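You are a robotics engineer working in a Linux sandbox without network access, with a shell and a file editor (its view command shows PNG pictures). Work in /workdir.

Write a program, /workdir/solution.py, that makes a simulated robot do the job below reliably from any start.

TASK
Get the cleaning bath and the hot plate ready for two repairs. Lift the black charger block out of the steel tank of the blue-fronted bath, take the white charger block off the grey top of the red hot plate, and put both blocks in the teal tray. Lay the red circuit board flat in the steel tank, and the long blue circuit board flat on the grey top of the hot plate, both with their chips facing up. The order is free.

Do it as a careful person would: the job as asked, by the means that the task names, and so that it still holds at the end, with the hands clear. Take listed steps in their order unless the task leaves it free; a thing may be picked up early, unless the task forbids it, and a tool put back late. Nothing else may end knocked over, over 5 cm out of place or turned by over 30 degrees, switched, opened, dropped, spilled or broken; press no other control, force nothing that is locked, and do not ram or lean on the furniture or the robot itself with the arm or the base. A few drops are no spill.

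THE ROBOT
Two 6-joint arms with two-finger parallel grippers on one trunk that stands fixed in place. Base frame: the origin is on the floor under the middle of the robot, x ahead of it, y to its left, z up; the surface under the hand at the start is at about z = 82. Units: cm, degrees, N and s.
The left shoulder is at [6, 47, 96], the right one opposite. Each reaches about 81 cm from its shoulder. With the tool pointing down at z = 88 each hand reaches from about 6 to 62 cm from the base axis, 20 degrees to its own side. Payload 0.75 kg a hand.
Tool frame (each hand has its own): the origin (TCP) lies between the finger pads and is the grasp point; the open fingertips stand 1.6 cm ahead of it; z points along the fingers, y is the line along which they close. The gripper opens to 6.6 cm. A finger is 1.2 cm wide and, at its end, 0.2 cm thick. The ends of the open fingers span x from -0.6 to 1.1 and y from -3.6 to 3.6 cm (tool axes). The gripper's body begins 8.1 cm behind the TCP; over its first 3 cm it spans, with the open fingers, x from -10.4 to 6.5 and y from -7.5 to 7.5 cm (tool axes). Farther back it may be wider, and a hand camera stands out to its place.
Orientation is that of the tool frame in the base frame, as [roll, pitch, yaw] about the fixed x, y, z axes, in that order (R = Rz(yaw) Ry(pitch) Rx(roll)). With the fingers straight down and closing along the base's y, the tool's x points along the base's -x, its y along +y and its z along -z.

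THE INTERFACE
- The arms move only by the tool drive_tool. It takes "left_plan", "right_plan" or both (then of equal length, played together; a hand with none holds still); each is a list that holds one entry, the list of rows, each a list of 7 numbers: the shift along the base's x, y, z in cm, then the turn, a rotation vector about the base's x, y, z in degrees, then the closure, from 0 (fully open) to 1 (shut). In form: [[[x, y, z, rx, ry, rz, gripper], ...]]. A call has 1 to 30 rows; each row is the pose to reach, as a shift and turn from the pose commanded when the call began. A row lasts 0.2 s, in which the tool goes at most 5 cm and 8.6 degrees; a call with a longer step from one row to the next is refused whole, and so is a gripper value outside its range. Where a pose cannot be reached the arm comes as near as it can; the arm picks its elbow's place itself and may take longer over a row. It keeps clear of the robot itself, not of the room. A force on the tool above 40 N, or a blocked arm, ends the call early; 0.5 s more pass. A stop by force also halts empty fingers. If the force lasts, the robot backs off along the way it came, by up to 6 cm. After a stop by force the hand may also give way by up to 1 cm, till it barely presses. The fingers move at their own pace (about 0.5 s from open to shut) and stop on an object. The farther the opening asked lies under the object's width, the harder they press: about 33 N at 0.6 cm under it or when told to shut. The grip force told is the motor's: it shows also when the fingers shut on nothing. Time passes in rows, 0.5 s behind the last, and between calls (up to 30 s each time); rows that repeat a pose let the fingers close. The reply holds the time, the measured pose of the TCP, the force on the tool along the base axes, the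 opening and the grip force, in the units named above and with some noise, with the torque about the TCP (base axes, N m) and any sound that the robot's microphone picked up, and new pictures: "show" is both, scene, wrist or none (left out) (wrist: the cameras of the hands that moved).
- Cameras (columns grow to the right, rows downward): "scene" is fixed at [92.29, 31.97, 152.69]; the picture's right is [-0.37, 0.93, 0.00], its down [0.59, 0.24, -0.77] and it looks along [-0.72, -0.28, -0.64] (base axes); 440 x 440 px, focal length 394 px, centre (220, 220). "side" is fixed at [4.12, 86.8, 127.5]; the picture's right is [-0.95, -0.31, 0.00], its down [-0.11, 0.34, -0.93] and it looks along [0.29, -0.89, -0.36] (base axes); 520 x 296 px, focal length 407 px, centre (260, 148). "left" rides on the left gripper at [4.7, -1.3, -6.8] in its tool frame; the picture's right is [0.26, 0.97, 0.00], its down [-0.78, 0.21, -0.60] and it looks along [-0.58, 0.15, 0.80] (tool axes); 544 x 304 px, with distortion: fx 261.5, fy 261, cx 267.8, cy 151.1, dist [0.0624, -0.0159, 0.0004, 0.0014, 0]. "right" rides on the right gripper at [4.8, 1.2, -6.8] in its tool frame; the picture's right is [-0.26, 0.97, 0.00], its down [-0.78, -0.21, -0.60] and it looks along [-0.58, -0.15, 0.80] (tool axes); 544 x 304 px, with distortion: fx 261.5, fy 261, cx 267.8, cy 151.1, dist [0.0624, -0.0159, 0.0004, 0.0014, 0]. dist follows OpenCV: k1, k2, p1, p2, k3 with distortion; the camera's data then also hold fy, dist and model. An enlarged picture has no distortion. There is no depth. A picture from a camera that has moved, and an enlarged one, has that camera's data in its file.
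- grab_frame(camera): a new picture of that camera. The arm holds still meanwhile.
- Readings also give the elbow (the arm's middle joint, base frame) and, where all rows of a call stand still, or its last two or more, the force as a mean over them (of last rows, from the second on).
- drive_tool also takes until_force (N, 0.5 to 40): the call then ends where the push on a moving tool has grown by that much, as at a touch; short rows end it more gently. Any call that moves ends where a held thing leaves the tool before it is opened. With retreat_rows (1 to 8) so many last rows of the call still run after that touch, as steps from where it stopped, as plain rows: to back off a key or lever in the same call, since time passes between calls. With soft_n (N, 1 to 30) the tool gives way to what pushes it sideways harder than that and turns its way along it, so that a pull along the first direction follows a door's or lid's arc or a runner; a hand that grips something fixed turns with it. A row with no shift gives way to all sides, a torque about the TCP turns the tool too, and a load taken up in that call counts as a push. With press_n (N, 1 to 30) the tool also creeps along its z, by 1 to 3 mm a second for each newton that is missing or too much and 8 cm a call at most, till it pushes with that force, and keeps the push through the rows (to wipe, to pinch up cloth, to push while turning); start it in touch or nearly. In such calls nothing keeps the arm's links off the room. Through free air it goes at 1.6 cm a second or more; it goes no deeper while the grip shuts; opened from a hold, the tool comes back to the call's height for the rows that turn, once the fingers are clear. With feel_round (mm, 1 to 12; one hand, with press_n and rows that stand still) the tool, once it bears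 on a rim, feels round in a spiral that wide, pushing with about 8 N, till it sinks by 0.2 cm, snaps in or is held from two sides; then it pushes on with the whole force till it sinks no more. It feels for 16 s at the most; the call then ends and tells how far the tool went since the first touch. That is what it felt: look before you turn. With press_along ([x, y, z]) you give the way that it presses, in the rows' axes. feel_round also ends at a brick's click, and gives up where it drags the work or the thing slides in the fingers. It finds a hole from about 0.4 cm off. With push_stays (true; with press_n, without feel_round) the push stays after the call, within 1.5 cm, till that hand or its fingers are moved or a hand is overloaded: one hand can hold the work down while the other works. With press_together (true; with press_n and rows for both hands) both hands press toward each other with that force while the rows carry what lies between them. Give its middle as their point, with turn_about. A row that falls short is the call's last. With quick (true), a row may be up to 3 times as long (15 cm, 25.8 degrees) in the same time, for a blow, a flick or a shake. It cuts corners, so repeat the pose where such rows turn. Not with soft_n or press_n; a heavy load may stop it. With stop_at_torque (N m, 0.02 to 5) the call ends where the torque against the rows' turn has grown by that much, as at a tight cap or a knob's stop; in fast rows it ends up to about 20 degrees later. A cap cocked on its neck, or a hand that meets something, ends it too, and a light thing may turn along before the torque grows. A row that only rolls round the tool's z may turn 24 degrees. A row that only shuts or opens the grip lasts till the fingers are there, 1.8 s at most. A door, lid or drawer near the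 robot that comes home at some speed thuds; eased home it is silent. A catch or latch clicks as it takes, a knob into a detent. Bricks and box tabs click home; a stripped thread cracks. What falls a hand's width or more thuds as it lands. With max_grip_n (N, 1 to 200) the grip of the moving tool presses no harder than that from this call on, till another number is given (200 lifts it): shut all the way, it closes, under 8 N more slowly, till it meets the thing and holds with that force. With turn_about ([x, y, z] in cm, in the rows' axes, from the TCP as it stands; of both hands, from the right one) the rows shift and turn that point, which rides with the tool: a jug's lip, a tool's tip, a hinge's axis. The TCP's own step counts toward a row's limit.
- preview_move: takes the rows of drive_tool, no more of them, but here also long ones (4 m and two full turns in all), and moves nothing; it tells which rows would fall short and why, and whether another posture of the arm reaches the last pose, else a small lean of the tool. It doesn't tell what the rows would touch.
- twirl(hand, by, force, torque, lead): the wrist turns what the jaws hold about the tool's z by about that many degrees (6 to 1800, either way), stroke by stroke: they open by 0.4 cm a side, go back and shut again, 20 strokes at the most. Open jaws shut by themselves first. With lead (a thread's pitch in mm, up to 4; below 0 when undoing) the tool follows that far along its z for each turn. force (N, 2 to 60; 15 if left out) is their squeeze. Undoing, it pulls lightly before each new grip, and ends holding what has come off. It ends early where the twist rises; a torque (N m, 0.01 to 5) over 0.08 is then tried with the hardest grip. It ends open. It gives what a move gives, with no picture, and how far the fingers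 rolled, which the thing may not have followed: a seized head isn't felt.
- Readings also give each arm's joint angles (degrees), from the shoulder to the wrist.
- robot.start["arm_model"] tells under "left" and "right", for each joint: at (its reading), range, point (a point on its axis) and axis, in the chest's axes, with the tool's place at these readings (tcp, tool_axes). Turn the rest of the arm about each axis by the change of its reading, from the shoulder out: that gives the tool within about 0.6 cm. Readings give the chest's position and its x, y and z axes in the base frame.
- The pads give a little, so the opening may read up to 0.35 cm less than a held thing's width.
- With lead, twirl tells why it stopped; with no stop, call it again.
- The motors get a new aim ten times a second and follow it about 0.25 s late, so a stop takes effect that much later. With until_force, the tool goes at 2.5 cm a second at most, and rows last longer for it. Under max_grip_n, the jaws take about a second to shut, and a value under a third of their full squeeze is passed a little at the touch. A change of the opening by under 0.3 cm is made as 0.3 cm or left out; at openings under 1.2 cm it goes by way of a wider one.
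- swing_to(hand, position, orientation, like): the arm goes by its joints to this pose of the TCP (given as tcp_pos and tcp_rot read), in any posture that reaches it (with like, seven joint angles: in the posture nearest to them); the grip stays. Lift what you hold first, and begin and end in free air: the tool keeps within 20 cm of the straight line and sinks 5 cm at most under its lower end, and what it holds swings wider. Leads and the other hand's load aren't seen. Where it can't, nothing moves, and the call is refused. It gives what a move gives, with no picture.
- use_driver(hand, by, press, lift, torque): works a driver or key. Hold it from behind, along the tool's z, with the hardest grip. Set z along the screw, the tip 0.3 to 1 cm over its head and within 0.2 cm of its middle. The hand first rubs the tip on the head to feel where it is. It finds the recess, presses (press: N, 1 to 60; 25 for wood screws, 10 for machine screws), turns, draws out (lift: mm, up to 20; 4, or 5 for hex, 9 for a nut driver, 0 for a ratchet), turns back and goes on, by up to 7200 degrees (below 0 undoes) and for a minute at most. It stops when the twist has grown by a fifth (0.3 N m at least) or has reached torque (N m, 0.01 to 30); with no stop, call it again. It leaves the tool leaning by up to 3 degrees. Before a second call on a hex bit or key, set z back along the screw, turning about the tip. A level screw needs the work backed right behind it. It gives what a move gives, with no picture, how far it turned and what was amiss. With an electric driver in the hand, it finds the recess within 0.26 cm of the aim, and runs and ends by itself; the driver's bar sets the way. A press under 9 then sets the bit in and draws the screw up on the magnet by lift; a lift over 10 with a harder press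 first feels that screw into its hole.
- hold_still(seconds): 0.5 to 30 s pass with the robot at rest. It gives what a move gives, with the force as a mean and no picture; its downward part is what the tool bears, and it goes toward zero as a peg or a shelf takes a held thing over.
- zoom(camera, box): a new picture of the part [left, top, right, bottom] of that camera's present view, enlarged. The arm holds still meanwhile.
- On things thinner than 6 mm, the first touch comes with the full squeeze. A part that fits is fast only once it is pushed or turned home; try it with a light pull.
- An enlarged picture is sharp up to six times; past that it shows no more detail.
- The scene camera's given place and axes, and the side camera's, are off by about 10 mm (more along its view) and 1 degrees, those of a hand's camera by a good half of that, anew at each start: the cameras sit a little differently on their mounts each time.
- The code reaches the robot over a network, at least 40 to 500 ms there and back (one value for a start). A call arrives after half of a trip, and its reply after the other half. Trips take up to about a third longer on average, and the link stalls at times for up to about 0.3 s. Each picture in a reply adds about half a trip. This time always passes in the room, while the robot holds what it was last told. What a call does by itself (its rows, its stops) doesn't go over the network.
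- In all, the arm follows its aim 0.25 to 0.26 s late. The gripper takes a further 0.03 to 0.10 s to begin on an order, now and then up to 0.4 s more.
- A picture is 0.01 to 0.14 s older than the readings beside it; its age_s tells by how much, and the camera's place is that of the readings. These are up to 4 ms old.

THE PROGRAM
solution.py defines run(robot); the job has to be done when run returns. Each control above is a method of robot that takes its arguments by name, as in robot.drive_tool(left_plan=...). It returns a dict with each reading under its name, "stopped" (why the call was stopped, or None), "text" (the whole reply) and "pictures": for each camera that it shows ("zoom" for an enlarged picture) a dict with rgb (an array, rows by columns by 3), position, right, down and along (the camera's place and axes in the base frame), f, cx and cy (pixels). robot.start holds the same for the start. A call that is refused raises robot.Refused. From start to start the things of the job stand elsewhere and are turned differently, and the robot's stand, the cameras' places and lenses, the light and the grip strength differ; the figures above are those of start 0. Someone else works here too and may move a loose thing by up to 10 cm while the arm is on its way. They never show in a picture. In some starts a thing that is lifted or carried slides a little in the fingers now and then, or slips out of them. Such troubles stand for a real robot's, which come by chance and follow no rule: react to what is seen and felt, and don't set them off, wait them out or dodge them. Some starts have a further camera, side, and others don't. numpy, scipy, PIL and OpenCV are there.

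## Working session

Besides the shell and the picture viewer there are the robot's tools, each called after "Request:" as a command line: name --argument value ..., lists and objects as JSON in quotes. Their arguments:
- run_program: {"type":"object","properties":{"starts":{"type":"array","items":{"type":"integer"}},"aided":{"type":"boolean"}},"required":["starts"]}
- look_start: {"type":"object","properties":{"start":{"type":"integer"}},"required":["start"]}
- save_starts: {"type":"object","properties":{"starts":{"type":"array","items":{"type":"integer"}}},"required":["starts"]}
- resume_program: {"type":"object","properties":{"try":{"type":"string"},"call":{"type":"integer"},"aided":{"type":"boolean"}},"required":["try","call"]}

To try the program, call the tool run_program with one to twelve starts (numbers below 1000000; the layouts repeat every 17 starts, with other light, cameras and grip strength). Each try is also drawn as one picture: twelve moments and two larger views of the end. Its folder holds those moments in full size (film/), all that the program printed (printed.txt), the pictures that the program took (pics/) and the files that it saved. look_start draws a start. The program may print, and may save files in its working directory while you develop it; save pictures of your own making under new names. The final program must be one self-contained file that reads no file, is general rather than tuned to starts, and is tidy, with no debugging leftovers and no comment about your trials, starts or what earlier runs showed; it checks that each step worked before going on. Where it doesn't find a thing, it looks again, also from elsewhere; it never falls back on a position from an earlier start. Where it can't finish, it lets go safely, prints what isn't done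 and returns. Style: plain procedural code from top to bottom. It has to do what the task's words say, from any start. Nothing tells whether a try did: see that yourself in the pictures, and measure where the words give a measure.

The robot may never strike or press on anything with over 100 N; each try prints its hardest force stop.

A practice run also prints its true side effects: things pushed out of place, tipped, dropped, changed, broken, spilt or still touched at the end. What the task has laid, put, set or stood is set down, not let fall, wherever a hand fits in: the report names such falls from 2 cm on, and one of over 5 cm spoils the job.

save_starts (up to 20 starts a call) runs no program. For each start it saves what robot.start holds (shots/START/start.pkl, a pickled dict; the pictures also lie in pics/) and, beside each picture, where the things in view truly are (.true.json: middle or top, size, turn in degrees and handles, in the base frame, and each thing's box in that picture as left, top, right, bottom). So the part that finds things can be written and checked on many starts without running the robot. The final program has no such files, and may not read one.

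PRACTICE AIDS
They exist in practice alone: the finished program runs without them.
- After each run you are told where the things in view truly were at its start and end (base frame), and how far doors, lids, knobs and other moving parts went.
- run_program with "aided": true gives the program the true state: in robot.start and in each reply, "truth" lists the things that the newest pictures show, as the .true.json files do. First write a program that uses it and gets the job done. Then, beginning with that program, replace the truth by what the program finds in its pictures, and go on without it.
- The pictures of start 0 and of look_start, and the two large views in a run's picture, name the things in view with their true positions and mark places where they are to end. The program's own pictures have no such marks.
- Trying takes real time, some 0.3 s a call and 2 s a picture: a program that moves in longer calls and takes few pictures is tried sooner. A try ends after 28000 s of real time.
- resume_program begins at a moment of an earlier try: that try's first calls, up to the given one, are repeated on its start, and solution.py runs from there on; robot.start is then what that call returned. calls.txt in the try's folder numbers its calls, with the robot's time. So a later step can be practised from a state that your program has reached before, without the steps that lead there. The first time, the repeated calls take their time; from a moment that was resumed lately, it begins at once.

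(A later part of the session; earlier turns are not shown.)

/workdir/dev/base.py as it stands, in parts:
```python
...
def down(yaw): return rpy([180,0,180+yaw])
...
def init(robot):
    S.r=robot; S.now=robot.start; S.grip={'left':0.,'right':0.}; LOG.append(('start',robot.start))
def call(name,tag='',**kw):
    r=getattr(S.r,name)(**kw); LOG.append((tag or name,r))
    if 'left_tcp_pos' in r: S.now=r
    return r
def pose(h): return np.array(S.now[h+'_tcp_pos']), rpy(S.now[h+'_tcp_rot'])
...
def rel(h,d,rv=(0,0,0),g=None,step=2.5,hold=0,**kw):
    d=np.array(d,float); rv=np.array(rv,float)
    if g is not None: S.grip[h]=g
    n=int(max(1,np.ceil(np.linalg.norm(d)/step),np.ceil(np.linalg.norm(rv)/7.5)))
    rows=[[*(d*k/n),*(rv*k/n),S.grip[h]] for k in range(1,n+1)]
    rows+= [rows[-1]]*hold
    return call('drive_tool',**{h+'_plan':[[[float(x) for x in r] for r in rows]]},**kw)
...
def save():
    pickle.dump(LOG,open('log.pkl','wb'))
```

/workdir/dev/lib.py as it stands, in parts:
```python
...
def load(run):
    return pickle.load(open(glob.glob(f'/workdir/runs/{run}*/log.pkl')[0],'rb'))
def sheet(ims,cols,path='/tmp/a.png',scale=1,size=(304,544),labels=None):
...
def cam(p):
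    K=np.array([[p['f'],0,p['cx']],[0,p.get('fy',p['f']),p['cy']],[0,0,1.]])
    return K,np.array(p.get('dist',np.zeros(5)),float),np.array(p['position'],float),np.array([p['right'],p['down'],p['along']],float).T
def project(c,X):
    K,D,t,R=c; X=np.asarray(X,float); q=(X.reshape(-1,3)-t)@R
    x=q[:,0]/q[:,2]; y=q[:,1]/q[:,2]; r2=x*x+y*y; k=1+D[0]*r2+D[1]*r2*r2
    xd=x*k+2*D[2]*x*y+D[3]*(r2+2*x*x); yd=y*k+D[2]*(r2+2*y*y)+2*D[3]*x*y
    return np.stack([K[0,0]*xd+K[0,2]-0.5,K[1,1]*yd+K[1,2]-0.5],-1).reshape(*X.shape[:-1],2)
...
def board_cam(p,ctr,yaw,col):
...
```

View /tmp/a.png

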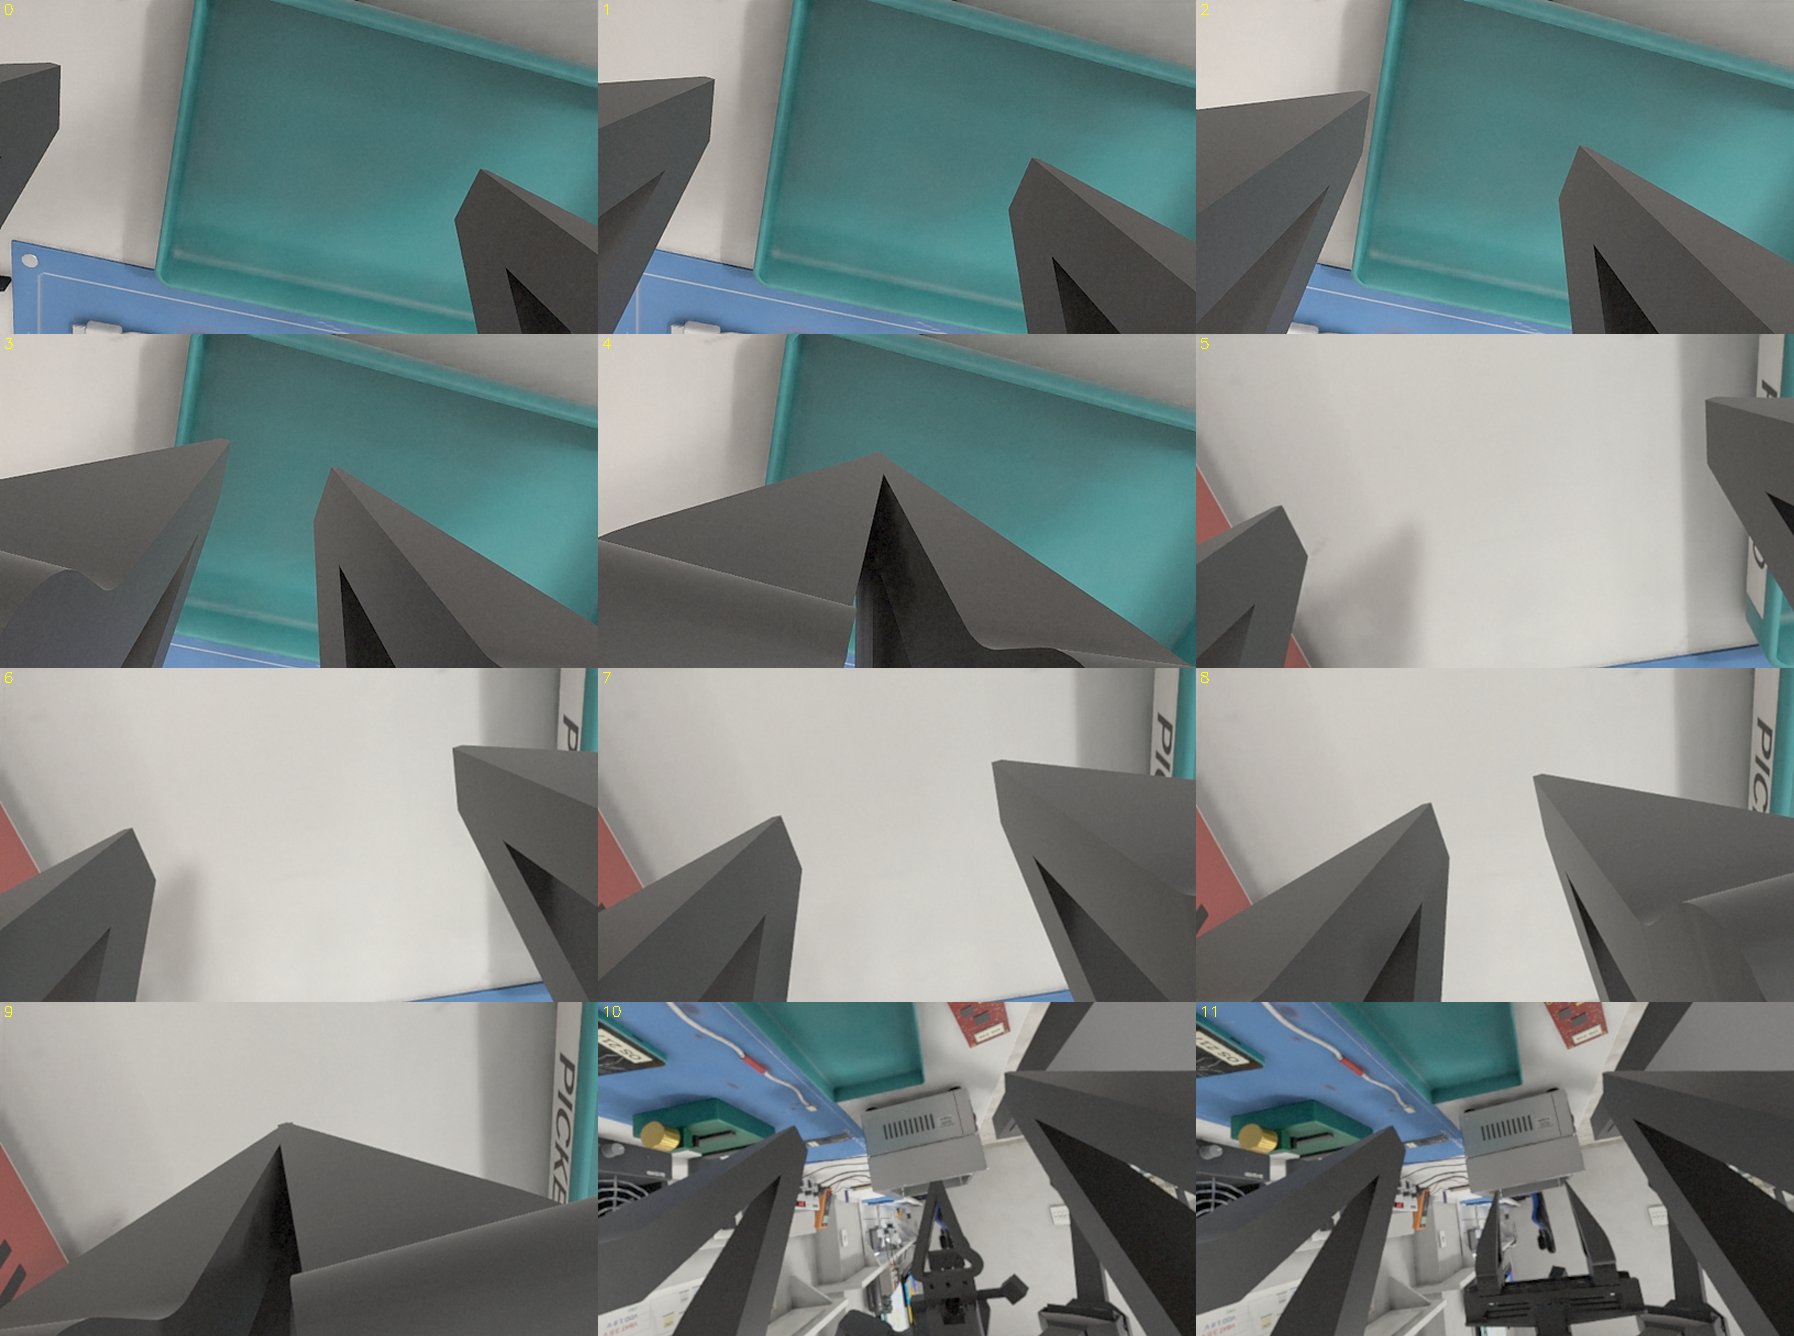

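```bash
cd /workdir; cat > dev/fingerfit.py <<'E'
import sys; sys.path.insert(0,'dev')
from lib import *
from scipy.optimize import least_squares
from scipy.ndimage import map_coordinates
np.set_printoptions(precision=3,suppress=True,linewidth=200)
L=load('004'); Z=[]; k=0
for t,r in L:
    if 'left_tcp_pos' in r: last=r
    if t=='z':
        h='left' if k<5 else 'right'; k+=1
        p=r['pictures']['zoom']; K,D,t_,R=cam(p)
        Rt=Rot.from_euler('xyz',last[h+'_tcp_rot'],degrees=True).as_matrix()
        Z.append((h,last[h+'_finger_gap'],p['rgb'],(K,D,Rt.T@(t_-last[h+'_tcp_pos']),Rt.T@R)))
        print(h,Z[-1][1],Z[-1][3][2],Z[-1][3][3].T.ravel())
# hand-read corners in the 1.1x sheet: (near,far) for -y finger and +y finger
H={0:[(60,66),(59,128),(481,169),(455,219)],1:[(714-598,79),(709-598,140),(1032-598,158),(1009-598,209)],2:[(1370-1196,94),(1363-1196,152),(1580-1196,146),(1559-1196,199)],
   5:[(1282-1196,505-334),(1307-1196,556-334),(1705-1196,401-334),(1707-1196,463-334)],6:[(133,828-668),(156,880-668),(452,748-668),(458,809-668)],7:[(780-598,816-668),(802-598,869-668),(992-598,763-668),(1001-598,822-668)]}
def mk(c,v): return (c[0],c[1],c[2]+v[:3],Rot.from_rotvec(v[3:],degrees=True).as_matrix()@c[3])
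def res(x):
    out=[]
    for i,uv in H.items():
        h,g,im,c=Z[i]; c=mk(c,x[:6] if h=='left' else x[6:12]); y=g/2+x[12]; w=x[13]
        X=np.array([[w,-y,1.6],[-w,-y,1.6],[w,y,1.6],[-w,y,1.6]])
        out.append((project(c,X)-(np.array(uv)/1.1)).ravel())
    return np.r_[np.concatenate(out),x[3:6],x[9:12]]
r=least_squares(res,np.r_[np.zeros(13),0.6]); print(r.x,np.sqrt((r.fun**2).mean())); x0=r.x
# edge fit: A near inner corner, B far inner corner, C near outer corner, direction of back edge, direction of far edge
def segs(x,g,s):
    y=g/2+x[12]; w=x[13]
    A=np.array([w,s*y,1.6]); B=A*[-1,1,1]; C=A+[0,s*x[14],0]
    return [(A,B),(C,C+2.5*np.array([x[15],s*x[16],-1])),(B,B+2.5*np.array([-x[17],s*x[18],-1]))]
x=np.r_[x0,0.15,0.3,0.35,0.3,0.05]
for it in range(6):
    obs=[]
    for i in (0,1,2,3,5,6,7,8):
        h,g,im,c=Z[i]; c=mk(c,x[:6] if h=='left' else x[6:12]); G=cv2.GaussianBlur(im.max(2).astype('f4'),(0,0),0.8)
        for s in(-1,1):
            for j,(P,Q) in enumerate(segs(x,g,s)):
                for f in np.linspace(0.15,0.85,14):
                    u=project(c,P+f*(Q-P)); d=project(c,P+(f+.01)*(Q-P))-u; n=np.array([-d[1],d[0]])/np.hypot(*d)
                    W=[25,15,8,4,3,3][it]; o=np.arange(-W,W+.01,0.25); pts=u+o[:,None]*n
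                    if pts.min()<1 or pts[:,0].max()>542 or pts[:,1].max()>305: continue
                    pr=np.abs(np.gradient(map_coordinates(G,pts[:,::-1].T,order=3))); b=pr.argmax()
                    if pr[b]<1: continue
                    obs.append((i,s,j,pts[b]))
    def res2(x):
        out=[]; cache={}
        for i,s,j,u in obs:
            if (i,s) not in cache:
                h,g,im,c=Z[i]; c=mk(c,x[:6] if h=='left' else x[6:12]); cache[i,s]=project(c,np.array(segs(x,g,s)))
            a,b=cache[i,s][j]; d=(b-a)/np.hypot(*(b-a)); out.append(d[0]*(u-a)[1]-d[1]*(u-a)[0])
        return np.r_[out,x[3:6]*.5,x[9:12]*.5]
    r=least_squares(res2,x,loss='cauchy',f_scale=[3,2,1,.5,.5,.5][it]); x=r.x; print(x,np.median(abs(r.fun)),len(obs))
ims=[]
for h,g,im,c in Z:
    im=(255*(im/255.)**0.6).astype('u1'); c=mk(c,x[:6] if h=='left' else x[6:12])
    for s in(-1,1):
        for a,b in project(c,np.array(segs(x,g,s))): cv2.line(im,tuple((a*16).astype(int)),tuple((b*16).astype(int)),(255,0,0),1,cv2.LINE_AA,4)
    ims.append(im)
sheet([ims[i] for i in(0,3,5,8)],2,scale=1.3)
E
python3 dev/fingerfit.py
```

```text
left 6.59 [ 4.786 -1.156 -6.77 ] [ 0.255  0.967  0.001 -0.777  0.205 -0.595 -0.576  0.151  0.804]
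left 5.0 [ 4.786 -1.156 -6.76 ] [ 0.254  0.967  0.001 -0.777  0.205 -0.595 -0.576  0.15   0.804]
left 3.3 [ 4.784 -1.165 -6.76 ] [ 0.256  0.967  0.001 -0.777  0.206 -0.595 -0.576  0.151  0.804]
left 1.6 [ 4.808 -1.19  -6.594] [ 0.256  0.967 -0.002 -0.777  0.204 -0.595 -0.575  0.154  0.803]
left 0.0 [ 4.821 -1.194 -6.77 ] [ 0.256  0.967  0.    -0.777  0.206 -0.596 -0.576  0.152  0.803]
right 6.59 [ 4.897  1.324 -6.66 ] [-0.257  0.966  0.    -0.776 -0.206 -0.596 -0.576 -0.153  0.803]
right 5.0 [ 4.917  1.366 -6.648] [-0.257  0.966  0.001 -0.777 -0.206 -0.595 -0.575 -0.154  0.804]
right 3.3 [ 4.885  1.329 -6.641] [-0.257  0.966  0.002 -0.777 -0.205 -0.596 -0.575 -0.155  0.803]
right 1.6 [ 4.873  1.323 -6.659] [-0.256  0.967  0.001 -0.777 -0.205 -0.596 -0.576 -0.153  0.803]
right 0.0 [ 4.885  1.325 -6.648] [-0.257  0.967  0.001 -0.776 -0.205 -0.596 -0.576 -0.154  0.803]
[-0.726  0.324 -0.062  0.274 -0.246  0.272 -0.916 -0.413 -0.107  0.054  0.15  -0.029 -0.01   0.492] 0.860396398191736
[-2.404  0.315 -0.714  0.164 10.807  0.294 -2.557 -0.268 -0.658  0.801 10.989  0.283 -0.017  0.506  0.113  0.002  0.483  0.603  0.118] 0.5723490442657373 628
[-1.313  0.297 -0.345  0.06   3.726  0.251 -1.5   -0.29  -0.317  0.671  4.03   0.222 -0.016  0.5    0.144  0.133  0.457  0.441  0.107] 0.4053731799592404 610
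[-0.924  0.282 -0.181  0.005  1.134  0.178 -1.125 -0.313 -0.175  0.52   1.535  0.147 -0.014  0.504  0.145  0.184  0.44   0.377  0.102] 0.3007171640127242 621
[-0.77   0.265 -0.112 -0.075  0.11   0.124 -0.978 -0.32  -0.116  0.47   0.561  0.133 -0.013  0.502  0.167  0.207  0.422  0.351  0.098] 0.234648969323489 613
[-0.759  0.267 -0.105 -0.071  0.018  0.128 -0.975 -0.32  -0.112  0.468  0.533  0.137 -0.013  0.501  0.164  0.208  0.425  0.35   0.098] 0.2518462067295797 603
[-0.772  0.27  -0.112 -0.051  0.109  0.138 -0.995 -0.324 -0.124  0.449  0.682  0.127 -0.013  0.502  0.161  0.206  0.426  0.351  0.098] 0.25235590114940143 603
```

View /tmp/a.png

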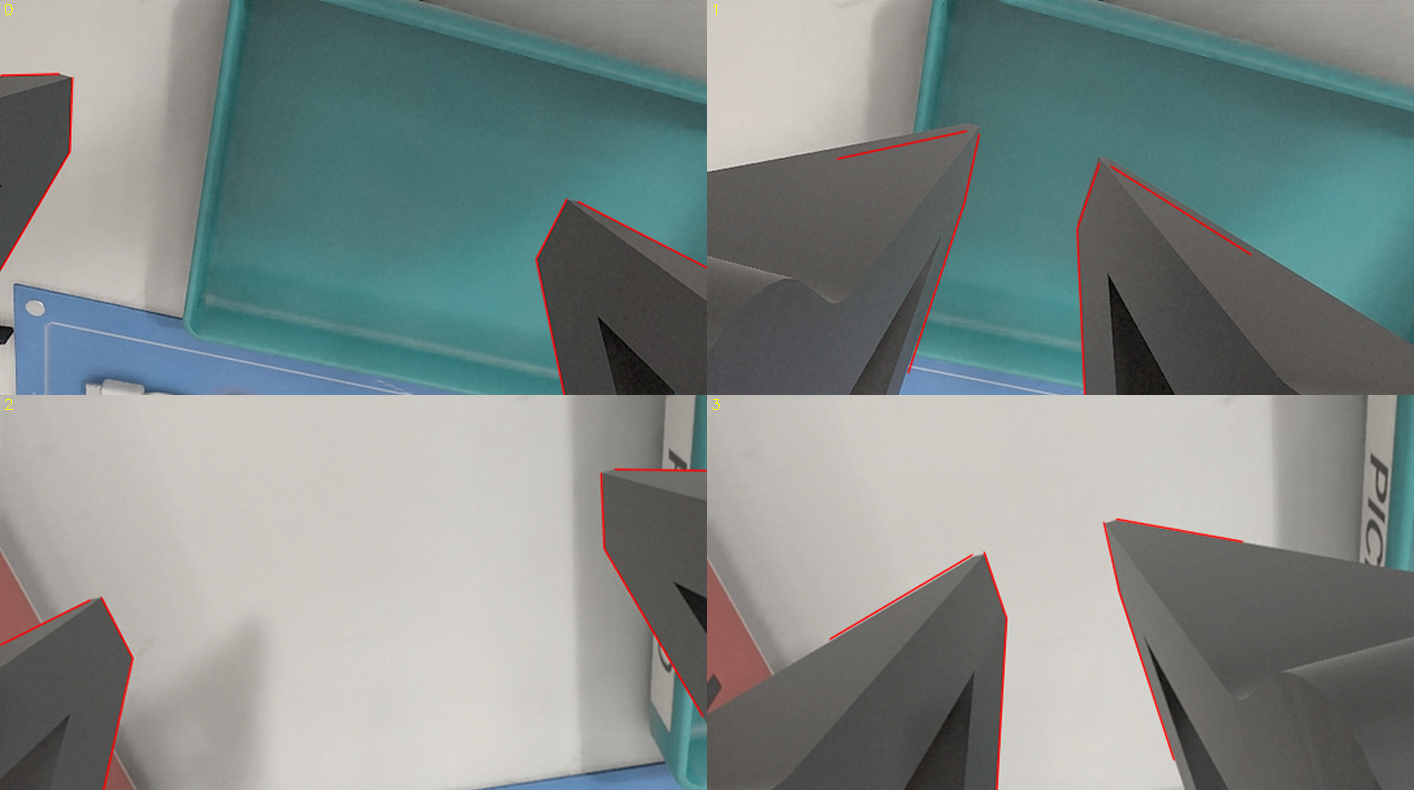

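```bash
cd /workdir; python3 - <<'E'
import re
s=open('dev/fingerfit.py').read()
s=s.replace("""        Rt=Rot.from_euler('xyz',last[h+'_tcp_rot'],degrees=True).as_matrix()
        Z.append((h,last[h+'_finger_gap'],p['rgb'],(K,D,Rt.T@(t_-last[h+'_tcp_pos']),Rt.T@R)))
        print(h,Z[-1][1],Z[-1][3][2],Z[-1][3][3].T.ravel())
""","""        s0=L[0][1]; _,_,t_,R=cam(s0['pictures'][h])
        Rt=Rot.from_euler('xyz',s0[h+'_tcp_rot'],degrees=True).as_matrix()
        Z.append((h,last[h+'_finger_gap'],p['rgb'],(K,D,Rt.T@(t_-s0[h+'_tcp_pos']),Rt.T@R)))
""")
s=s.replace("x=np.r_[x0,0.15,0.3,0.35,0.3,0.05]","x=np.r_[x0,0.16,0.206,0.426,0.35,0.098]").replace("[25,15,8,4,3,3]","[8,5,4,3,3,3]").replace("x[3:6]*.5,x[9:12]*.5","x[3:6]*2,x[9:12]*2")
open('dev/fingerfit.py','w').write(s)
E
python3 dev/fingerfit.py | tail -2
cat > /tmp/r.py <<'E'
import sys; sys.path.insert(0,'dev')
from lib import *
from scipy.optimize import least_squares
from scipy.ndimage import map_coordinates
np.set_printoptions(precision=2,suppress=True,linewidth=200)
def segs(g,s):
    y=g/2-0.013; A=np.array([0.5,s*y,1.6]); B=A*[-1,1,1]; C=A+[0,s*.16,0]
    return [(A,B),(C,C+2.5*np.array([.206,s*.426,-1])),(B,B+2.5*np.array([-.35,s*.098,-1]))]
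def mk(c,v): return (c[0],c[1],c[2]+v[:3],Rot.from_rotvec(v[3:],degrees=True).as_matrix()@c[3])
out={'left':[],'right':[]}
for i in range(17):
  s0=pickle.load(open(f'shots/{i}/start.pkl','rb'))
  for h in out:
    p=s0['pictures'][h]; K,D,t,R=cam(p); Rt=Rot.from_euler('xyz',s0[h+'_tcp_rot'],degrees=True).as_matrix()
    c=(K,D,Rt.T@(t-s0[h+'_tcp_pos']),Rt.T@R)
    G=np.log(cv2.GaussianBlur(p['rgb'].max(2).astype('f4'),(0,0),0.8)+20)
    S=np.array([q for s in(-1,1) for q in segs(6.6,s)]); f=np.linspace(.1,.9,12)[None,:,None]
    X=(S[:,:1]+f*(S[:,1:]-S[:,:1])); X2=X+0.01*(S[:,1:]-S[:,:1])
    u=project(c,X); d=project(c,X2)-u; n=np.stack([-d[...,1],d[...,0]],-1); n/=np.linalg.norm(n,axis=-1,keepdims=True)
    n*=np.array([-1,1,-1,1,-1,1])[:,None,None]; n=n.reshape(-1,2); X=X.reshape(-1,3)
    def score(v,w=2):
        u=project(mk(c,v),X); a=map_coordinates(G,(u+w*n)[:,::-1].T,order=1); b=map_coordinates(G,(u-w*n)[:,::-1].T,order=1)
        return np.minimum(a-b,0.4).mean()
    best=max((score(np.array([a,b,cz,0,0,0]),3),a,b,cz) for a in np.arange(-2,1,.12) for b in np.arange(-1.2,1.2,.12) for cz in(-.8,-.4,0,.4,.8))
    v=np.r_[best[1:],0,0,0]
    for W in(5,3,2):
        u=project(mk(c,v),X); o=np.arange(-W,W+.01,.2); pts=u[:,None]+o[None,:,None]*n[:,None]
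        pr=np.gradient(map_coordinates(np.exp(G),pts[...,::-1].transpose(2,0,1),order=3),axis=1); b=pr.argmax(1); ok=pr.max(1)>.6; tg=u+o[b][:,None]*n
        r=least_squares(lambda v:np.r_[((project(mk(c,v),X)-tg)*n).sum(1)[ok],v[3:]*.6],v,loss='cauchy',f_scale=.4); v=r.x
    print(i,h[0],'%.2f'%best[0],c[2],v,ok.sum(),'%.2f'%np.median(abs(r.fun)),p['f'],p['cx']); out[h].append(np.r_[v,c[2]+v[:3]])
for h in out: print(np.median(out[h],0),np.std(out[h],0))
E
python3 /tmp/r.py
```

```text
[-0.743  0.267 -0.099 -0.078 -0.064  0.183 -0.951 -0.37  -0.127  0.309  0.428 -0.012 -0.012  0.492  0.214  0.208  0.435  0.35   0.098] 0.018650509240201174 624
[-0.742  0.267 -0.098 -0.081 -0.059  0.184 -0.953 -0.37  -0.129  0.31   0.461 -0.018 -0.012  0.491  0.223  0.208  0.43   0.351  0.098] 0.02332749110992305 626
0 l 0.38 [ 4.76 -1.16 -6.75] [-0.12 -0.83 -0.   -0.12  0.25 -0.24] 72 0.04 261.5 267.8
0 r 0.36 [ 4.83  1.4  -6.65] [-1.06  0.37  0.58  0.69 -0.23  0.37] 67 0.12 261.5 267.8
1 l 0.33 [ 4.77 -1.13 -6.75] [-0.35 -0.46 -0.21  0.08  0.06  0.23] 69 0.16 261.5 267.8
1 r 0.36 [ 4.81  1.39 -6.65] [-0.65 -0.05  0.79  0.26  0.08 -0.04] 72 0.04 261.5 267.8
2 l 0.35 [ 4.8  -1.16 -6.76] [-0.78  0.21 -0.1  -0.32  0.1   0.02] 72 0.14 261.5 267.8
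2 r 0.37 [ 4.9   1.35 -6.65] [-0.96 -0.39 -0.16  0.14  0.5  -0.03] 72 0.05 261.5 267.8
3 l 0.34 [ 4.69 -1.13 -6.76] [-0.15 -0.37 -0.6   0.45 -0.37 -0.3 ] 72 0.16 261.5 267.8
3 r 0.39 [ 4.81  1.41 -6.63] [-0.39 -0.33 -0.82  0.28  0.02  0.27] 72 0.16 261.5 267.8
4 l 0.38 [ 4.7  -1.18 -6.78] [-0.31  0.44 -0.74 -0.27 -0.13 -0.5 ] 70 0.04 261.5 267.8
4 r 0.39 [ 4.75  1.42 -6.66] [ 0.   -0.11 -0.58  0.05  0.08  0.23] 72 0.02 261.5 267.8
5 l 0.32 [ 4.78 -1.36 -6.75] [-0.74  0.11 -0.28 -0.47 -0.02  0.83] 72 0.17 261.5 267.8
5 r 0.34 [ 4.74  1.09 -6.66] [ 0.07  0.1  -0.21 -0.02  0.34  0.41] 71 0.01 261.5 267.8
6 l 0.25 [ 4.75 -1.17 -6.76] [-0.73 -0.14  0.63  0.53  0.29 -0.34] 59 0.12 261.5 267.8
6 r 0.26 [ 4.82  1.39 -6.66] [-0.26  0.9  -1.56 -0.83  1.18 -0.52] 51 0.22 261.5 267.8
7 l 0.34 [ 4.65 -1.21 -6.76] [ 0.16  0.22 -0.61 -0.26 -0.23  0.08] 66 0.02 261.5 267.8
7 r 0.39 [ 4.66  1.38 -6.67] [-0.37  0.34  0.4   0.02  0.07 -0.46] 72 0.17 261.5 267.8
8 l 0.31 [ 4.84 -1.3  -6.79] [-1.2   0.53  0.28 -0.31  0.04  0.16] 64 0.07 261.5 267.8
8 r 0.40 [ 4.83  1.16 -6.69] [0.03 0.38 0.03 0.32 0.04 0.66] 72 0.02 261.5 267.8
9 l 0.35 [ 4.68 -1.35 -6.76] [-0.78 -0.5   0.43  0.05 -0.61 -0.03] 70 0.04 261.5 267.8
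9 r 0.29 [ 4.57  1.22 -6.65] [-0.87 -0.26  0.68  0.13 -0.58  0.16] 65 0.13 261.5 267.8
10 l 0.37 [ 4.76 -1.4  -6.75] [ 0.16  0.1  -0.23  0.   -0.25  0.03] 72 0.01 261.5 267.8
10 r 0.40 [ 4.66  1.06 -6.65] [ 0.65  0.4  -0.49  0.29  0.06  0.53] 72 0.01 261.5 267.8
11 l 0.28 [ 4.89 -1.25 -6.74] [ 0.16 -1.27 -0.56 -0.3  -0.05 -0.75] 54 0.03 261.5 267.8
11 r 0.37 [ 4.9   1.24 -6.65] [-0.94 -0.45  0.35  0.03 -0.55  0.17] 71 0.09 261.5 267.8
12 l 0.23 [ 4.33 -1.25 -6.2 ] [ 0.95  0.7  -1.13  1.38  0.24  4.53] 48 0.13 261.5 267.8
12 r 0.36 [ 4.67  1.11 -6.67] [-0.15  0.12 -0.31  0.14 -0.23  0.2 ] 70 0.17 261.5 267.8
13 l 0.35 [ 4.68 -1.35 -6.75] [-0.05 -0.34 -0.8  -0.31  0.11 -0.15] 64 0.02 261.5 267.8
13 r 0.31 [ 4.59  1.2  -6.65] [-0.86 -0.27  0.5  -0.01  0.58  0.91] 72 0.13 261.5 267.8
14 l 0.39 [ 4.85 -1.29 -6.79] [ 0.62  0.01 -0.89 -0.69  0.01  0.19] 72 0.12 261.5 267.8
14 r 0.37 [ 4.81  1.12 -6.7 ] [ 0.07  0.65 -0.76  0.08 -0.3   0.08] 70 0.01 261.5 267.8
15 l 0.34 [ 4.78 -1.13 -6.76] [-0.38 -0.02 -0.06  0.02 -0.41 -0.34] 66 0.18 261.5 267.8
15 r 0.37 [ 4.9   1.39 -6.63] [-0.51  0.14  0.47  0.19  0.14  0.4 ] 71 0.15 261.5 267.8
16 l 0.31 [ 4.61 -1.28 -6.76] [-0.17 -0.05  0.93 -0.01  0.46  0.05] 68 0.15 261.5 267.8
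16 r 0.38 [ 4.58  1.36 -6.64] [-0.31 -0.14  0.12  0.63  0.23 -0.56] 72 0.02 261.5 267.8
[-0.17 -0.02 -0.23 -0.12  0.01  0.02  4.44 -1.3  -6.98] [0.53 0.48 0.55 0.46 0.27 1.13 0.48 0.48 0.51]
[-0.37  0.1   0.03  0.14  0.07  0.2   4.39  1.31 -6.66] [0.46 0.37 0.62 0.31 0.41 0.39 0.45 0.37 0.63]
```

```bash
cd /workdir; cat > dev/e4.py <<'E'
np.set_printoptions(precision=2,suppress=True,linewidth=200)
C={}
def cgo(h,p,R,**kw):
    p0,R0=C[h]; p=np.array(p,float)
    rel(h,p-p0,Rot.from_matrix(R@R0.T).as_rotvec(degrees=True),**kw); C[h]=(p,R); err(h,'go')
def err(h,t):
    p,R=pose(h); r=S.now
    print(t.ljust(6),r['clock'],'p',p,'e',p-C[h][0],Rot.from_matrix(R@C[h][1].T).as_rotvec(degrees=True),'F',r[h+'_force'],r[h+'_ft_torque'],r['stopped'] or '')
def run(robot):
    init(robot); h='right'
    C[h]=(pose(h)[0],down(0))
    try:
        cgo(h,[36,-12,96],down(0))
        for i in range(4): rel(h,[0,0,0],hold=4); err(h,'rows')
        cgo(h,[30,-15,92],down(30),step=1.0)
        for i in range(3): call('hold_still',seconds=1.5); err(h,'hold')
        cgo(h,[36,-12,90],down(0),hold=5)
        for i in range(2): call('grab_frame',camera=h); rel(h,[0,0,0]); err(h,'pic')
        cgo(h,[36,-11.5,90],down(0),hold=3)
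        cgo(h,[36.5,-11.5,90],down(0),hold=3)
        cgo(h,[36.5,-11.5,90],Rot.from_euler('x',2,degrees=True).as_matrix()@down(0),hold=3)
        rel(h,[0,0,0],hold=9); err(h,'rows')
        cgo(h,[36,-12,86],down(0),hold=3)
        for k in range(8): cgo(h,[36,-12,85.5-0.5*k],down(0),step=0.25)
        for i in range(3): rel(h,[0,0,0],hold=4); err(h,'rows')
        cgo(h,[36,-12,86],down(0),hold=5)
        rel(h,[0,0,-4],step=0.2,until_force=8); err(h,'uf'); print(S.now['text'][:200])
        for i in range(2): rel(h,[0,0,0],hold=4); err(h,'rows')
        rel(h,[0,0,0],hold=9,press_n=8); err(h,'press')
        rel(h,[0,0,0],hold=9,press_n=8); err(h,'press')
        rel(h,[0,0,0],hold=4); err(h,'rows')
        rel(h,[0,0,4],hold=4); err(h,'up4')
    finally:
        save()
E
cat dev/base.py dev/e4.py > solution.py
```

```text
(no output)
```

Request:
run_program --starts '[2]' --aided true

```text
start 2: the program ran to its end; ended at 59 s after 38 calls; force stops 0; side effects: none; picture: runs/005_start2/film.png
truly, at the start (base frame, cm): wall charger middle [36.6, 33.1, 92.5], turned -92.0 degrees; job tray middle [41.0, 5.0, 83.2], turned 0.0 degrees; wall charger middle [38.5, -31.1, 92.5], turned -33.0 degrees; logic board middle [28.0, 7.5, 82.2], turned 18.0 degrees; ultrasonic bath tank top [36.7, 33.1, 91.2], turned -90.0 degrees; logic board middle [27.2, -8.3, 82.2], turned -26.0 degrees; preheater plate top [39.0, -29.0, 91.2], turned -90.0 degrees; ultrasonic bath stop button middle [27.8, 25.4, 87.0], slid to -0.0 (shut 0.0, open 0.3); preheater middle [39.0, -29.0, 86.6], turned -90.0 degrees; preheater heat dial middle [29.0, -29.3, 85.6], turned to 0.0 degrees (shut 0.0, open 240.0); ultrasonic bath middle [36.7, 33.1, 89.3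], turned -90.0 degrees; ultrasonic bath time dial middle [27.0, 34.0, 86.5], turned to 120.0 degrees (shut 0.0, open 240.0); mended lead left half middle [52.1, 12.3, 82.4]; preheater power switch middle [29.6, -35.5, 86.0], turned to -12.0 degrees (shut -12.0, open 12.0); tweezers middle [52.0, -18.0, 82.4], turned -80.0 degrees; mended lead left plug middle [52.0, 18.6, 82.6], turned -88.0 degrees
truly, at the end (base frame, cm): wall charger middle [36.6, 33.1, 92.5], turned -92.0 degrees; job tray middle [41.0, 5.0, 83.2], turned 0.0 degrees; wall charger middle [38.5, -31.1, 92.5], turned -33.0 degrees; logic board middle [28.0, 7.5, 82.2], turned 18.0 degrees; ultrasonic bath tank top [36.7, 33.1, 91.2], turned -90.0 degrees; logic board middle [27.2, -8.3, 82.2], turned -26.0 degrees; preheater plate top [39.0, -29.0, 91.2], turned -90.0 degrees; preheater middle [39.0, -29.0, 86.6], turned -90.0 degrees; tweezers middle [52.0, -18.0, 82.4], turned -80.0 degrees; mended lead right plug middle [53.0, -7.6, 82.6], turned -88.0 degrees; mended lead right half middle [52.9, -1.3, 82.4]; ultrasonic bath stop button middle [27.8, 25.4, 87.0], slid to -0.0 (shut 0.0, open 0.3); pry tool middle [56.0, -18.9, 82.3], turned -94.0 degrees; sleeved splice middle [52.5, 5.5, 82.6], turned -88.0 degrees; ultrasonic bath middle [36.7, 33.1, 89.3], turned -90.0 degrees; preheater cord middle [51.1, -33.8, 83.7]
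truly, parts that move: ultrasonic bath stop button slides from 0 (shut) to 3 (open) mm: -0 at the start, -0 to -0 on the way, -0 at the end; preheater heat dial turns from 0 (shut) to 240 (open) degrees: 0 at the start, 0 to 0 on the way, 0 at the end; ultrasonic bath time dial turns from 0 (shut) to 240 (open) degrees: 120 at the start, 120 to 120 on the way, 120 at the end; preheater power switch turns from -12 (shut) to 12 (open) degrees: -12 at the start, -12 to -12 on the way, -12 at the end
 0.03 -0.08  0.68] [0.3 0.2 0.1] F [2.7, 1.3, 5.9] [-0.17, 0.26, -0.02] 
go     31.9 p [ 35.97 -12.12  85.69] e [-0.03 -0.12  0.69] [0.3 0.3 0.1] F [1.2, 1.7, 4.5] [-0.17, 0.29, -0.03] 
go     33.0 p [ 35.98 -12.09  85.15] e [-0.02 -0.09  0.65] [0.3 0.2 0.1] F [3.6, 0.8, 6.1] [-0.2, 0.29, -0.02] 
go     34.0 p [ 35.94 -12.13  84.62] e [-0.06 -0.13  0.62] [0.2 0.3 0.1] F [1.5, 1.5, 4.7] [-0.19, 0.25, -0.03] 
go     35.0 p [ 35.93 -12.14  84.16] e [-0.07 -0.14  0.66] [0.3 0.2 0.1] F [1.3, 2.2, 4.5] [-0.23, 0.27, -0.04] 
go     36.0 p [ 35.96 -12.1   83.84] e [-0.04 -0.1   0.84] [0.3 0.2 0.2] F [3.3, 4.4, 11.1] [0.08, 0.36, 0.08] 
go     37.1 p [ 35.98 -12.07  83.82] e [-0.02 -0.07  1.32] [0.6 0.  0.5] F [3.2, 2.0, 17.2] [-0.12, 0.51, 0.07] 
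go     38.1 p [ 36.   -12.03  83.81] e [ 0.   -0.03  1.81] [ 0.7 -0.2  0.1] F [0.2, 0.6, 23.7] [-1.21, 0.58, -0.09] 
rows   39.7 p [ 36.   -12.03  83.81] e [ 0.   -0.03  1.81] [ 0.7 -0.3  0.1] F [0.2, 0.5, 23.5] [-1.19, 0.54, -0.09] 
rows   41.4 p [ 36.   -12.03  83.81] e [ 0.   -0.03  1.81] [ 0.7 -0.3  0.1] F [-0.9, -0.9, 23.2] [-1.18, 0.56, -0.12] 
rows   43.0 p [ 36.   -12.03  83.81] e [ 0.   -0.03  1.81] [ 0.7 -0.3  0. ] F [-1.1, -1.3, 24.7] [-1.2, 0.54, -0.09] 
go     45.1 p [ 35.54 -12.61  84.72] e [-0.46 -0.61 -1.28] [-1.6   1.6   0.12] F [1.4, 2.4, -7.5] [0.15, -0.2, 0.01] 
uf     47.1 p [ 35.76 -12.21  84.75] e [-0.24 -0.21 -1.25] [-0.5  1.   0.2] F [1.4, 1.9, -0.8] [0.06, -0.12, 0.0] stopped in row 7 (right hand): the force on the tool changed by as much as was asked; the commanded pose now lies on the row's line, as far along as the tool got
clock: 47.1
left_tcp_pos: [33.04, 12.84, 103.2]
left_tcp_rot: [179.3, -0.5, -179.9]
left_force: [-0.5, 0.7, -0.5]
left_ft_torque: [-0.03, -0.01, 0.03]
left_finger_gap: 6.59
left_finger_force: 0.0
left
rows   48.7 p [ 35.79 -12.25  84.67] e [-0.21 -0.25 -1.33] [-0.5  0.9  0.2] F [2.7, 1.2, 0.0] [-0.14, 0.2, -0.01] 
rows   50.4 p [ 35.79 -12.25  84.67] e [-0.21 -0.25 -1.33] [-0.5  0.9  0.2] F [2.9, 2.4, -0.1] [-0.1, 0.23, 0.0] 
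press  53.0 p [ 35.98 -11.99  83.83] e [-0.02  0.01 -2.17] [0.5 0.  0.7] F [1.0, 0.9, 12.9] [0.48, 0.19, 0.19] 
press  55.6 p [ 35.97 -12.    83.84] e [-0.03  0.   -2.16] [0.5 0.  0.7] F [3.2, 2.6, 13.1] [0.15, 0.43, 0.19] 
rows   57.3 p [ 35.97 -12.01  83.84] e [-0.03 -0.01 -2.16] [0.5 0.  0.7] F [2.2, 2.5, 13.1] [0.13, 0.39, 0.2] 
up4    59.1 p [ 35.56 -12.54  85.43] e [-0.44 -0.54 -0.57] [-1.6   1.8   0.03] F [0.6, -0.5, -8.7] [0.32, -0.15, -0.05]
```

```bash
cd /workdir; head -19 runs/005_start2/printed.txt
```

```text
go     1.4 p [ 35.82 -12.07  96.64] e [-0.18 -0.07  0.64] [-0.   0.3  0.1] F [1.2, 0.8, 4.5] [-0.28, 0.14, -0.01] 
rows   3.0 p [ 35.86 -12.07  96.54] e [-0.14 -0.07  0.54] [-0.1  0.4  0.1] F [-1.8, -0.8, 4.5] [-0.25, 0.15, -0.02] 
rows   4.7 p [ 35.86 -12.08  96.51] e [-0.14 -0.08  0.51] [-0.1  0.4  0.1] F [-1.6, -1.4, 2.7] [-0.27, 0.1, -0.01] 
rows   6.3 p [ 35.83 -12.1   96.46] e [-0.17 -0.1   0.46] [-0.1  0.4  0.1] F [-1.4, -1.3, 2.0] [-0.24, 0.08, -0.03] 
rows   7.9 p [ 35.84 -12.11  96.43] e [-0.16 -0.11  0.43] [-0.2  0.4  0.1] F [-3.2, -1.6, 1.8] [-0.23, 0.07, -0.01] 
go     10.2 p [ 29.99 -15.26  91.45] e [-0.01 -0.26 -0.55] [-1.24  1.36 -0.49] F [10.1, 11.6, -1.5] [-0.16, 0.04, 0.03] 
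hold   12.3 p [ 29.94 -15.26  91.47] e [-0.06 -0.26 -0.53] [-1.16  1.41 -0.2 ] F [6.9, 9.2, -3.0] [-0.04, -0.07, 0.03] 
hold   14.4 p [ 29.93 -15.25  91.46] e [-0.07 -0.25 -0.54] [-1.07  1.46 -0.2 ] F [6.9, 8.7, -2.4] [-0.05, -0.09, 0.01] 
hold   16.6 p [ 29.91 -15.26  91.48] e [-0.09 -0.26 -0.52] [-1.07  1.46 -0.2 ] F [5.9, 6.4, -2.3] [0.0, -0.07, 0.01] 
go     19.2 p [ 35.69 -12.2   90.33] e [-0.31 -0.2   0.33] [-0.   0.2  0.4] F [-10.4, -10.7, -0.5] [0.16, -0.29, 0.05] 
pic    20.2 p [ 35.71 -12.19  90.34] e [-0.29 -0.19  0.34] [0.1 0.2 0.4] F [-9.6, -10.1, -0.2] [0.13, -0.28, 0.02] 
pic    21.2 p [ 35.73 -12.18  90.35] e [-0.27 -0.18  0.35] [0.1 0.2 0.4] F [-8.6, -9.2, -1.7] [0.19, -0.23, 0.02] 
go     22.7 p [ 35.87 -11.9   90.25] e [-0.13 -0.4   0.25] [-0.   0.3  0.1] F [-8.8, -12.2, -0.5] [0.21, -0.28, 0.05] 
go     24.1 p [ 36.19 -11.63  90.29] e [-0.31 -0.13  0.29] [-0.   0.2  0.2] F [-11.0, -11.6, -1.0] [0.22, -0.29, 0.01] 
go     25.6 p [ 36.3  -11.62  89.74] e [-0.2  -0.12 -0.26] [-0.7  0.4  0.3] F [6.3, 8.6, 2.4] [-0.29, 0.14, 0.01] 
rows   28.2 p [ 36.3  -11.66  89.71] e [-0.2  -0.16 -0.29] [-0.8  0.5  0.3] F [4.4, 7.0, 0.9] [-0.27, 0.1, 0.01] 
go     29.9 p [ 35.99 -12.17  86.54] e [-0.01 -0.17  0.54] [0.1 0.4 0.1] F [2.4, 2.5, 5.1] [-0.2, 0.29, 0.01] 
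go     30.9 p [ 36.03 -12.08  86.18] e [ 0.03 -0.08  0.68] [0.3 0.2 0.1] F [2.7, 1.3, 5.9] [-0.17, 0.26, -0.02] 
go     31.9 p [ 35.97 -12.12  85.69] e [-0.03 -0.12  0.69] [0.3 0.3 0.1] F [1.2, 1.7, 4.5] [-0.17, 0.29, -0.03] 
```

```bash
cd /workdir; cat > /tmp/r.py <<'E'
import sys; sys.path.insert(0,'dev')
from lib import *
from scipy.optimize import least_squares
np.set_printoptions(precision=2,suppress=True,linewidth=200)
L=load('003'); last=None; k=0; D={'left':[],'right':[]}; s0=L[0][1]
M={'left':[-0.742,0.267,-0.098,-0.08,-0.06,0.18],'right':[-0.953,-0.37,-0.129,0.31,0.46,-0.02]}
def fk(h,q):
    m=s0['arm_model'][h]; R=np.eye(3); t=np.zeros(3); ax=[];pt=[]
    for i in range(7):
        a=np.array(m['axis'][i]); p=np.array(m['point'][i])
        if not a.any(): continue
        ax.append(R@a); pt.append(R@p+t+[0,0,96])
        r=Rot.from_rotvec(a/np.linalg.norm(a)*(q[i]-m['at'][i]),degrees=True).as_matrix()
        t=t+R@(p-r@p); R=R@r
    return R@m['tcp']+t+[0,0,96], R@np.array(m['tool_axes']).T, np.array(ax),np.array(pt)
for t,r in L[1:]:
    if 'left_tcp_pos' in r: last=r
    if not r.get('pictures'): continue
    p=list(r['pictures'].values())[0]; k+=1
    h='left' if k<=24 else 'right'
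    if (k-1)%24>=17 or t=='zb': continue
    ctr,yaw,col=(([28,7.5],18,'red') if h=='left' else ([27.2,-8.3],-26,'blue'))
    c,c1,e,s=board_cam(p,ctr,yaw,col)
    if e>.2: continue
    _,_,t0,R0=cam(s0['pictures'][h]); Rt=Rot.from_euler('xyz',s0[h+'_tcp_rot'],degrees=True).as_matrix()
    mt,mR=Rt.T@(t0-s0[h+'_tcp_pos']),Rt.T@R0
    Rr=c[3]@mR.T; pr=c[2]-Rr@mt
    v=np.array(M[h]); mt2=mt+v[:3]+[0.3,0,0]; mR2=Rot.from_rotvec(v[3:],degrees=True).as_matrix()@mR
    Rt=c1[3]@mR2.T; pt=c1[2]-Rt@mt2
    q=last[h+'_joint angles']; pf,Rf,ax,pts=fk(h,q)
    D[h].append((pt-pr,Rot.from_matrix(Rt@Rr.T).as_rotvec(degrees=True),pr,ax,pts,Rr))
    print(h[0],pt-pr,D[h][-1][1],'fk',pf-last[h+'_tcp_pos'],np.array(q)[[0,1,3,4,5,6]].round(0))
for h in D:
    A=[];b=[]
    for dp,dr,pr,ax,pts,Rr in D[h]:
        J=np.r_[np.cross(ax,pr-pts).T*np.pi/180,ax.T*0.3]
        A.append(np.c_[J,np.r_[Rr,np.zeros((3,3))],np.r_[np.zeros((3,3)),Rr*.3],np.r_[np.eye(3),np.zeros((3,3))],[0,0,0,0,0,.3]]); b.append(np.r_[dp,dr*0.3])
    A=np.vstack(A);b=np.concatenate(b); W=np.diag([.03]*6+[.3]*3+[.1]*3+[1,1,1,.2])
    x=np.linalg.lstsq(np.r_[A,W],np.r_[b,np.zeros(16)],rcond=None)[0]; print(h,x); print(((b-A@x).reshape(-1,6)/[1,1,1,.3,.3,.3]).std(0))
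s=pickle.load(open('shots/12/start.pkl','rb')); print(s['text'][:330],s['pictures']['left']['position'])
E
python3 /tmp/r.py
```

```text
l [-0.77 -0.68  0.19] [-1.5   1.28 -0.51] fk [0.02 0.02 0.04] [73. 11. 80. -0. 89. 73.]
l [-0.74 -0.48  0.08] [-2.14  0.56 -0.38] fk [-0.    0.05 -0.06] [68. 14. 87.  0. 79. 67.]
l [-0.63 -0.56  0.08] [-1.8   0.41 -0.16] fk [-0.01  0.03  0.01] [65. 18. 90.  0. 72. 66.]
l [-0.43 -0.63  0.36] [-2.58  0.49 -1.34] fk [-0.01  0.   -0.03] [ 66.  50.  14.  -1. 117. 153.]
l [-0.63 -0.59  0.23] [-2.75 -0.09 -0.69] fk [-0.01  0.02  0.  ] [ 64.  31.  60.   0.  88. 154.]
l [-0.53 -0.58  0.18] [-2.79  0.08 -0.41] fk [-0.06  0.02  0.  ] [ 63.  27.  74.   0.  79. 153.]
l [-0.98 -0.71  0.16] [-1.49  0.74 -0.43] fk [ 0.03  0.   -0.01] [73. 10. 80.  0. 90. 72.]
l [-0.74 -0.56  0.11] [-1.9   0.65 -0.33] fk [-0.02 -0.02 -0.02] [68. 14. 88.  0. 79. 68.]
l [-0.64 -0.52  0.02] [-1.93  0.45 -0.22] fk [ 0.01  0.02 -0.01] [66. 18. 90.  0. 72. 65.]
l [-0.46 -0.6   0.46] [-1.05 -0.16 -0.61] fk [-0.03  0.    0.  ] [ 53.   2.  92.   0.  87. -38.]
l [-0.17 -0.41  0.23] [-1.33  0.79 -0.3 ] fk [-0.01 -0.    0.03] [ 57.  10.  94.  -0.  77. -33.]
l [-0.14 -0.46  0.14] [-1.25  0.82 -0.21] fk [-0.02 -0.05  0.05] [ 58.  15.  94.   0.  71. -32.]
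l [ 0.21 -0.31  0.07] [-2.45  0.41 -0.68] fk [ 0.03 -0.02 -0.01] [  48.   25.   58.    1.   97. -112.]
l [ 0.11 -0.57  0.03] [-1.82  0.57 -0.48] fk [ 0.02 -0.03 -0.01] [  54.   22.   75.   -0.   83. -106.]
l [ 0.04 -0.52  0.  ] [-1.93  0.65 -0.24] fk [ 0.    0.01 -0.04] [  56.   22.   82.   -0.   75. -104.]
r [-0.81  0.7  -0.36] [-1.13 -2.45  1.45] fk [ 0.03  0.02 -0.04] [74.  9. 82. -0. 89. 74.]
r [-0.29  0.4  -0.28] [-0.99 -1.61  1.61] fk [-0.01  0.01 -0.01] [69. 12. 90.  0. 78. 68.]
r [-0.2   0.3  -0.31] [-0.99 -1.56  1.71] fk [-0.03  0.04  0.01] [66. 16. 92.  0. 72. 66.]
r [0.03 0.61 0.07] [ 0.52 -1.97  1.55] fk [ 0.02 -0.04 -0.01] [ 67.  45.  27.  -0. 110. 157.]
r [ 0.15  0.42 -0.11] [ 0.26 -1.86  1.65] fk [0.01 0.04 0.01] [ 64.  27.  66.   0.  86. 154.]
r [ 0.22  0.33 -0.23] [ 0.13 -1.83  1.81] fk [0.04 0.01 0.01] [ 64.  26.  77.  -0.  77. 153.]
r [-0.66  0.85 -0.19] [-1.35 -2.01  1.27] fk [ 0.02  0.02 -0.02] [74.  8. 83.  1. 88. 73.]
r [-0.31  0.44 -0.25] [-1.05 -1.68  1.62] fk [-0.    0.06 -0.03] [69. 12. 90. -0. 78. 69.]
r [-0.16  0.34 -0.28] [-1.06 -1.46  1.68] fk [-0.01  0.04 -0.01] [66. 16. 92.  0. 72. 66.]
r [ 0.58 -0.    0.58] [-1.9  -0.19  1.92] fk [-0.03 -0.02 -0.02] [ 53.  -0.  94.   0.  87. -37.]
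r [ 0.21 -0.16  0.08] [-1.23 -1.13  1.87] fk [ 0.01 -0.01  0.02] [ 57.   7.  97.  -0.  76. -33.]
r [ 0.18 -0.22 -0.14] [-1.21 -1.16  1.89] fk [-0.02  0.01  0.03] [ 58.  13.  97.   0.  71. -32.]
r [ 0.53 -0.33 -0.31] [-0.03 -1.24  1.61] fk [ 0.02 -0.06 -0.01] [  54.   20.   79.   -0.   82. -106.]
r [ 0.54 -0.22 -0.28] [-0.24 -1.15  1.78] fk [-0.02 -0.03  0.01] [  56.   20.   86.    0.   74. -104.]
left [ 0.07  0.11 -0.4   1.36 -1.14 -0.42  0.23  0.02 -0.04  0.11  0.23  0.08 -0.18  0.16  0.   -0.05]
[0.13 0.14 0.13 0.43 0.4  0.07]
right [ 0.71  1.28 -0.82 -1.72 -0.47 -0.67  0.41  0.15 -0.37  0.12  0.17  0.02 -0.15 -0.24  0.03  0.05]
[0.21 0.18 0.24 0.6  0.56 0.25]
clock: 0.0
left_tcp_pos: [27.01, 10.59, 108.83]
left_tcp_rot: [179.3, -0.3, 179.9]
left_force: [-0.2, 0.2, 0.2]
left_ft_torque: [0.02, 0.03, -0.03]
left_finger_gap: 6.6
left_finger_force: 0.0
left_joint angles: [60.0, 13.4, 0.0, 67.0, 0.0, 100.4, 59.8]
left_elbow: [12.39, 36.01, 123.79]
right_tcp_pos: [27.7, -8.71, 105.26]
right [ 22.71   9.27 115.04]
```

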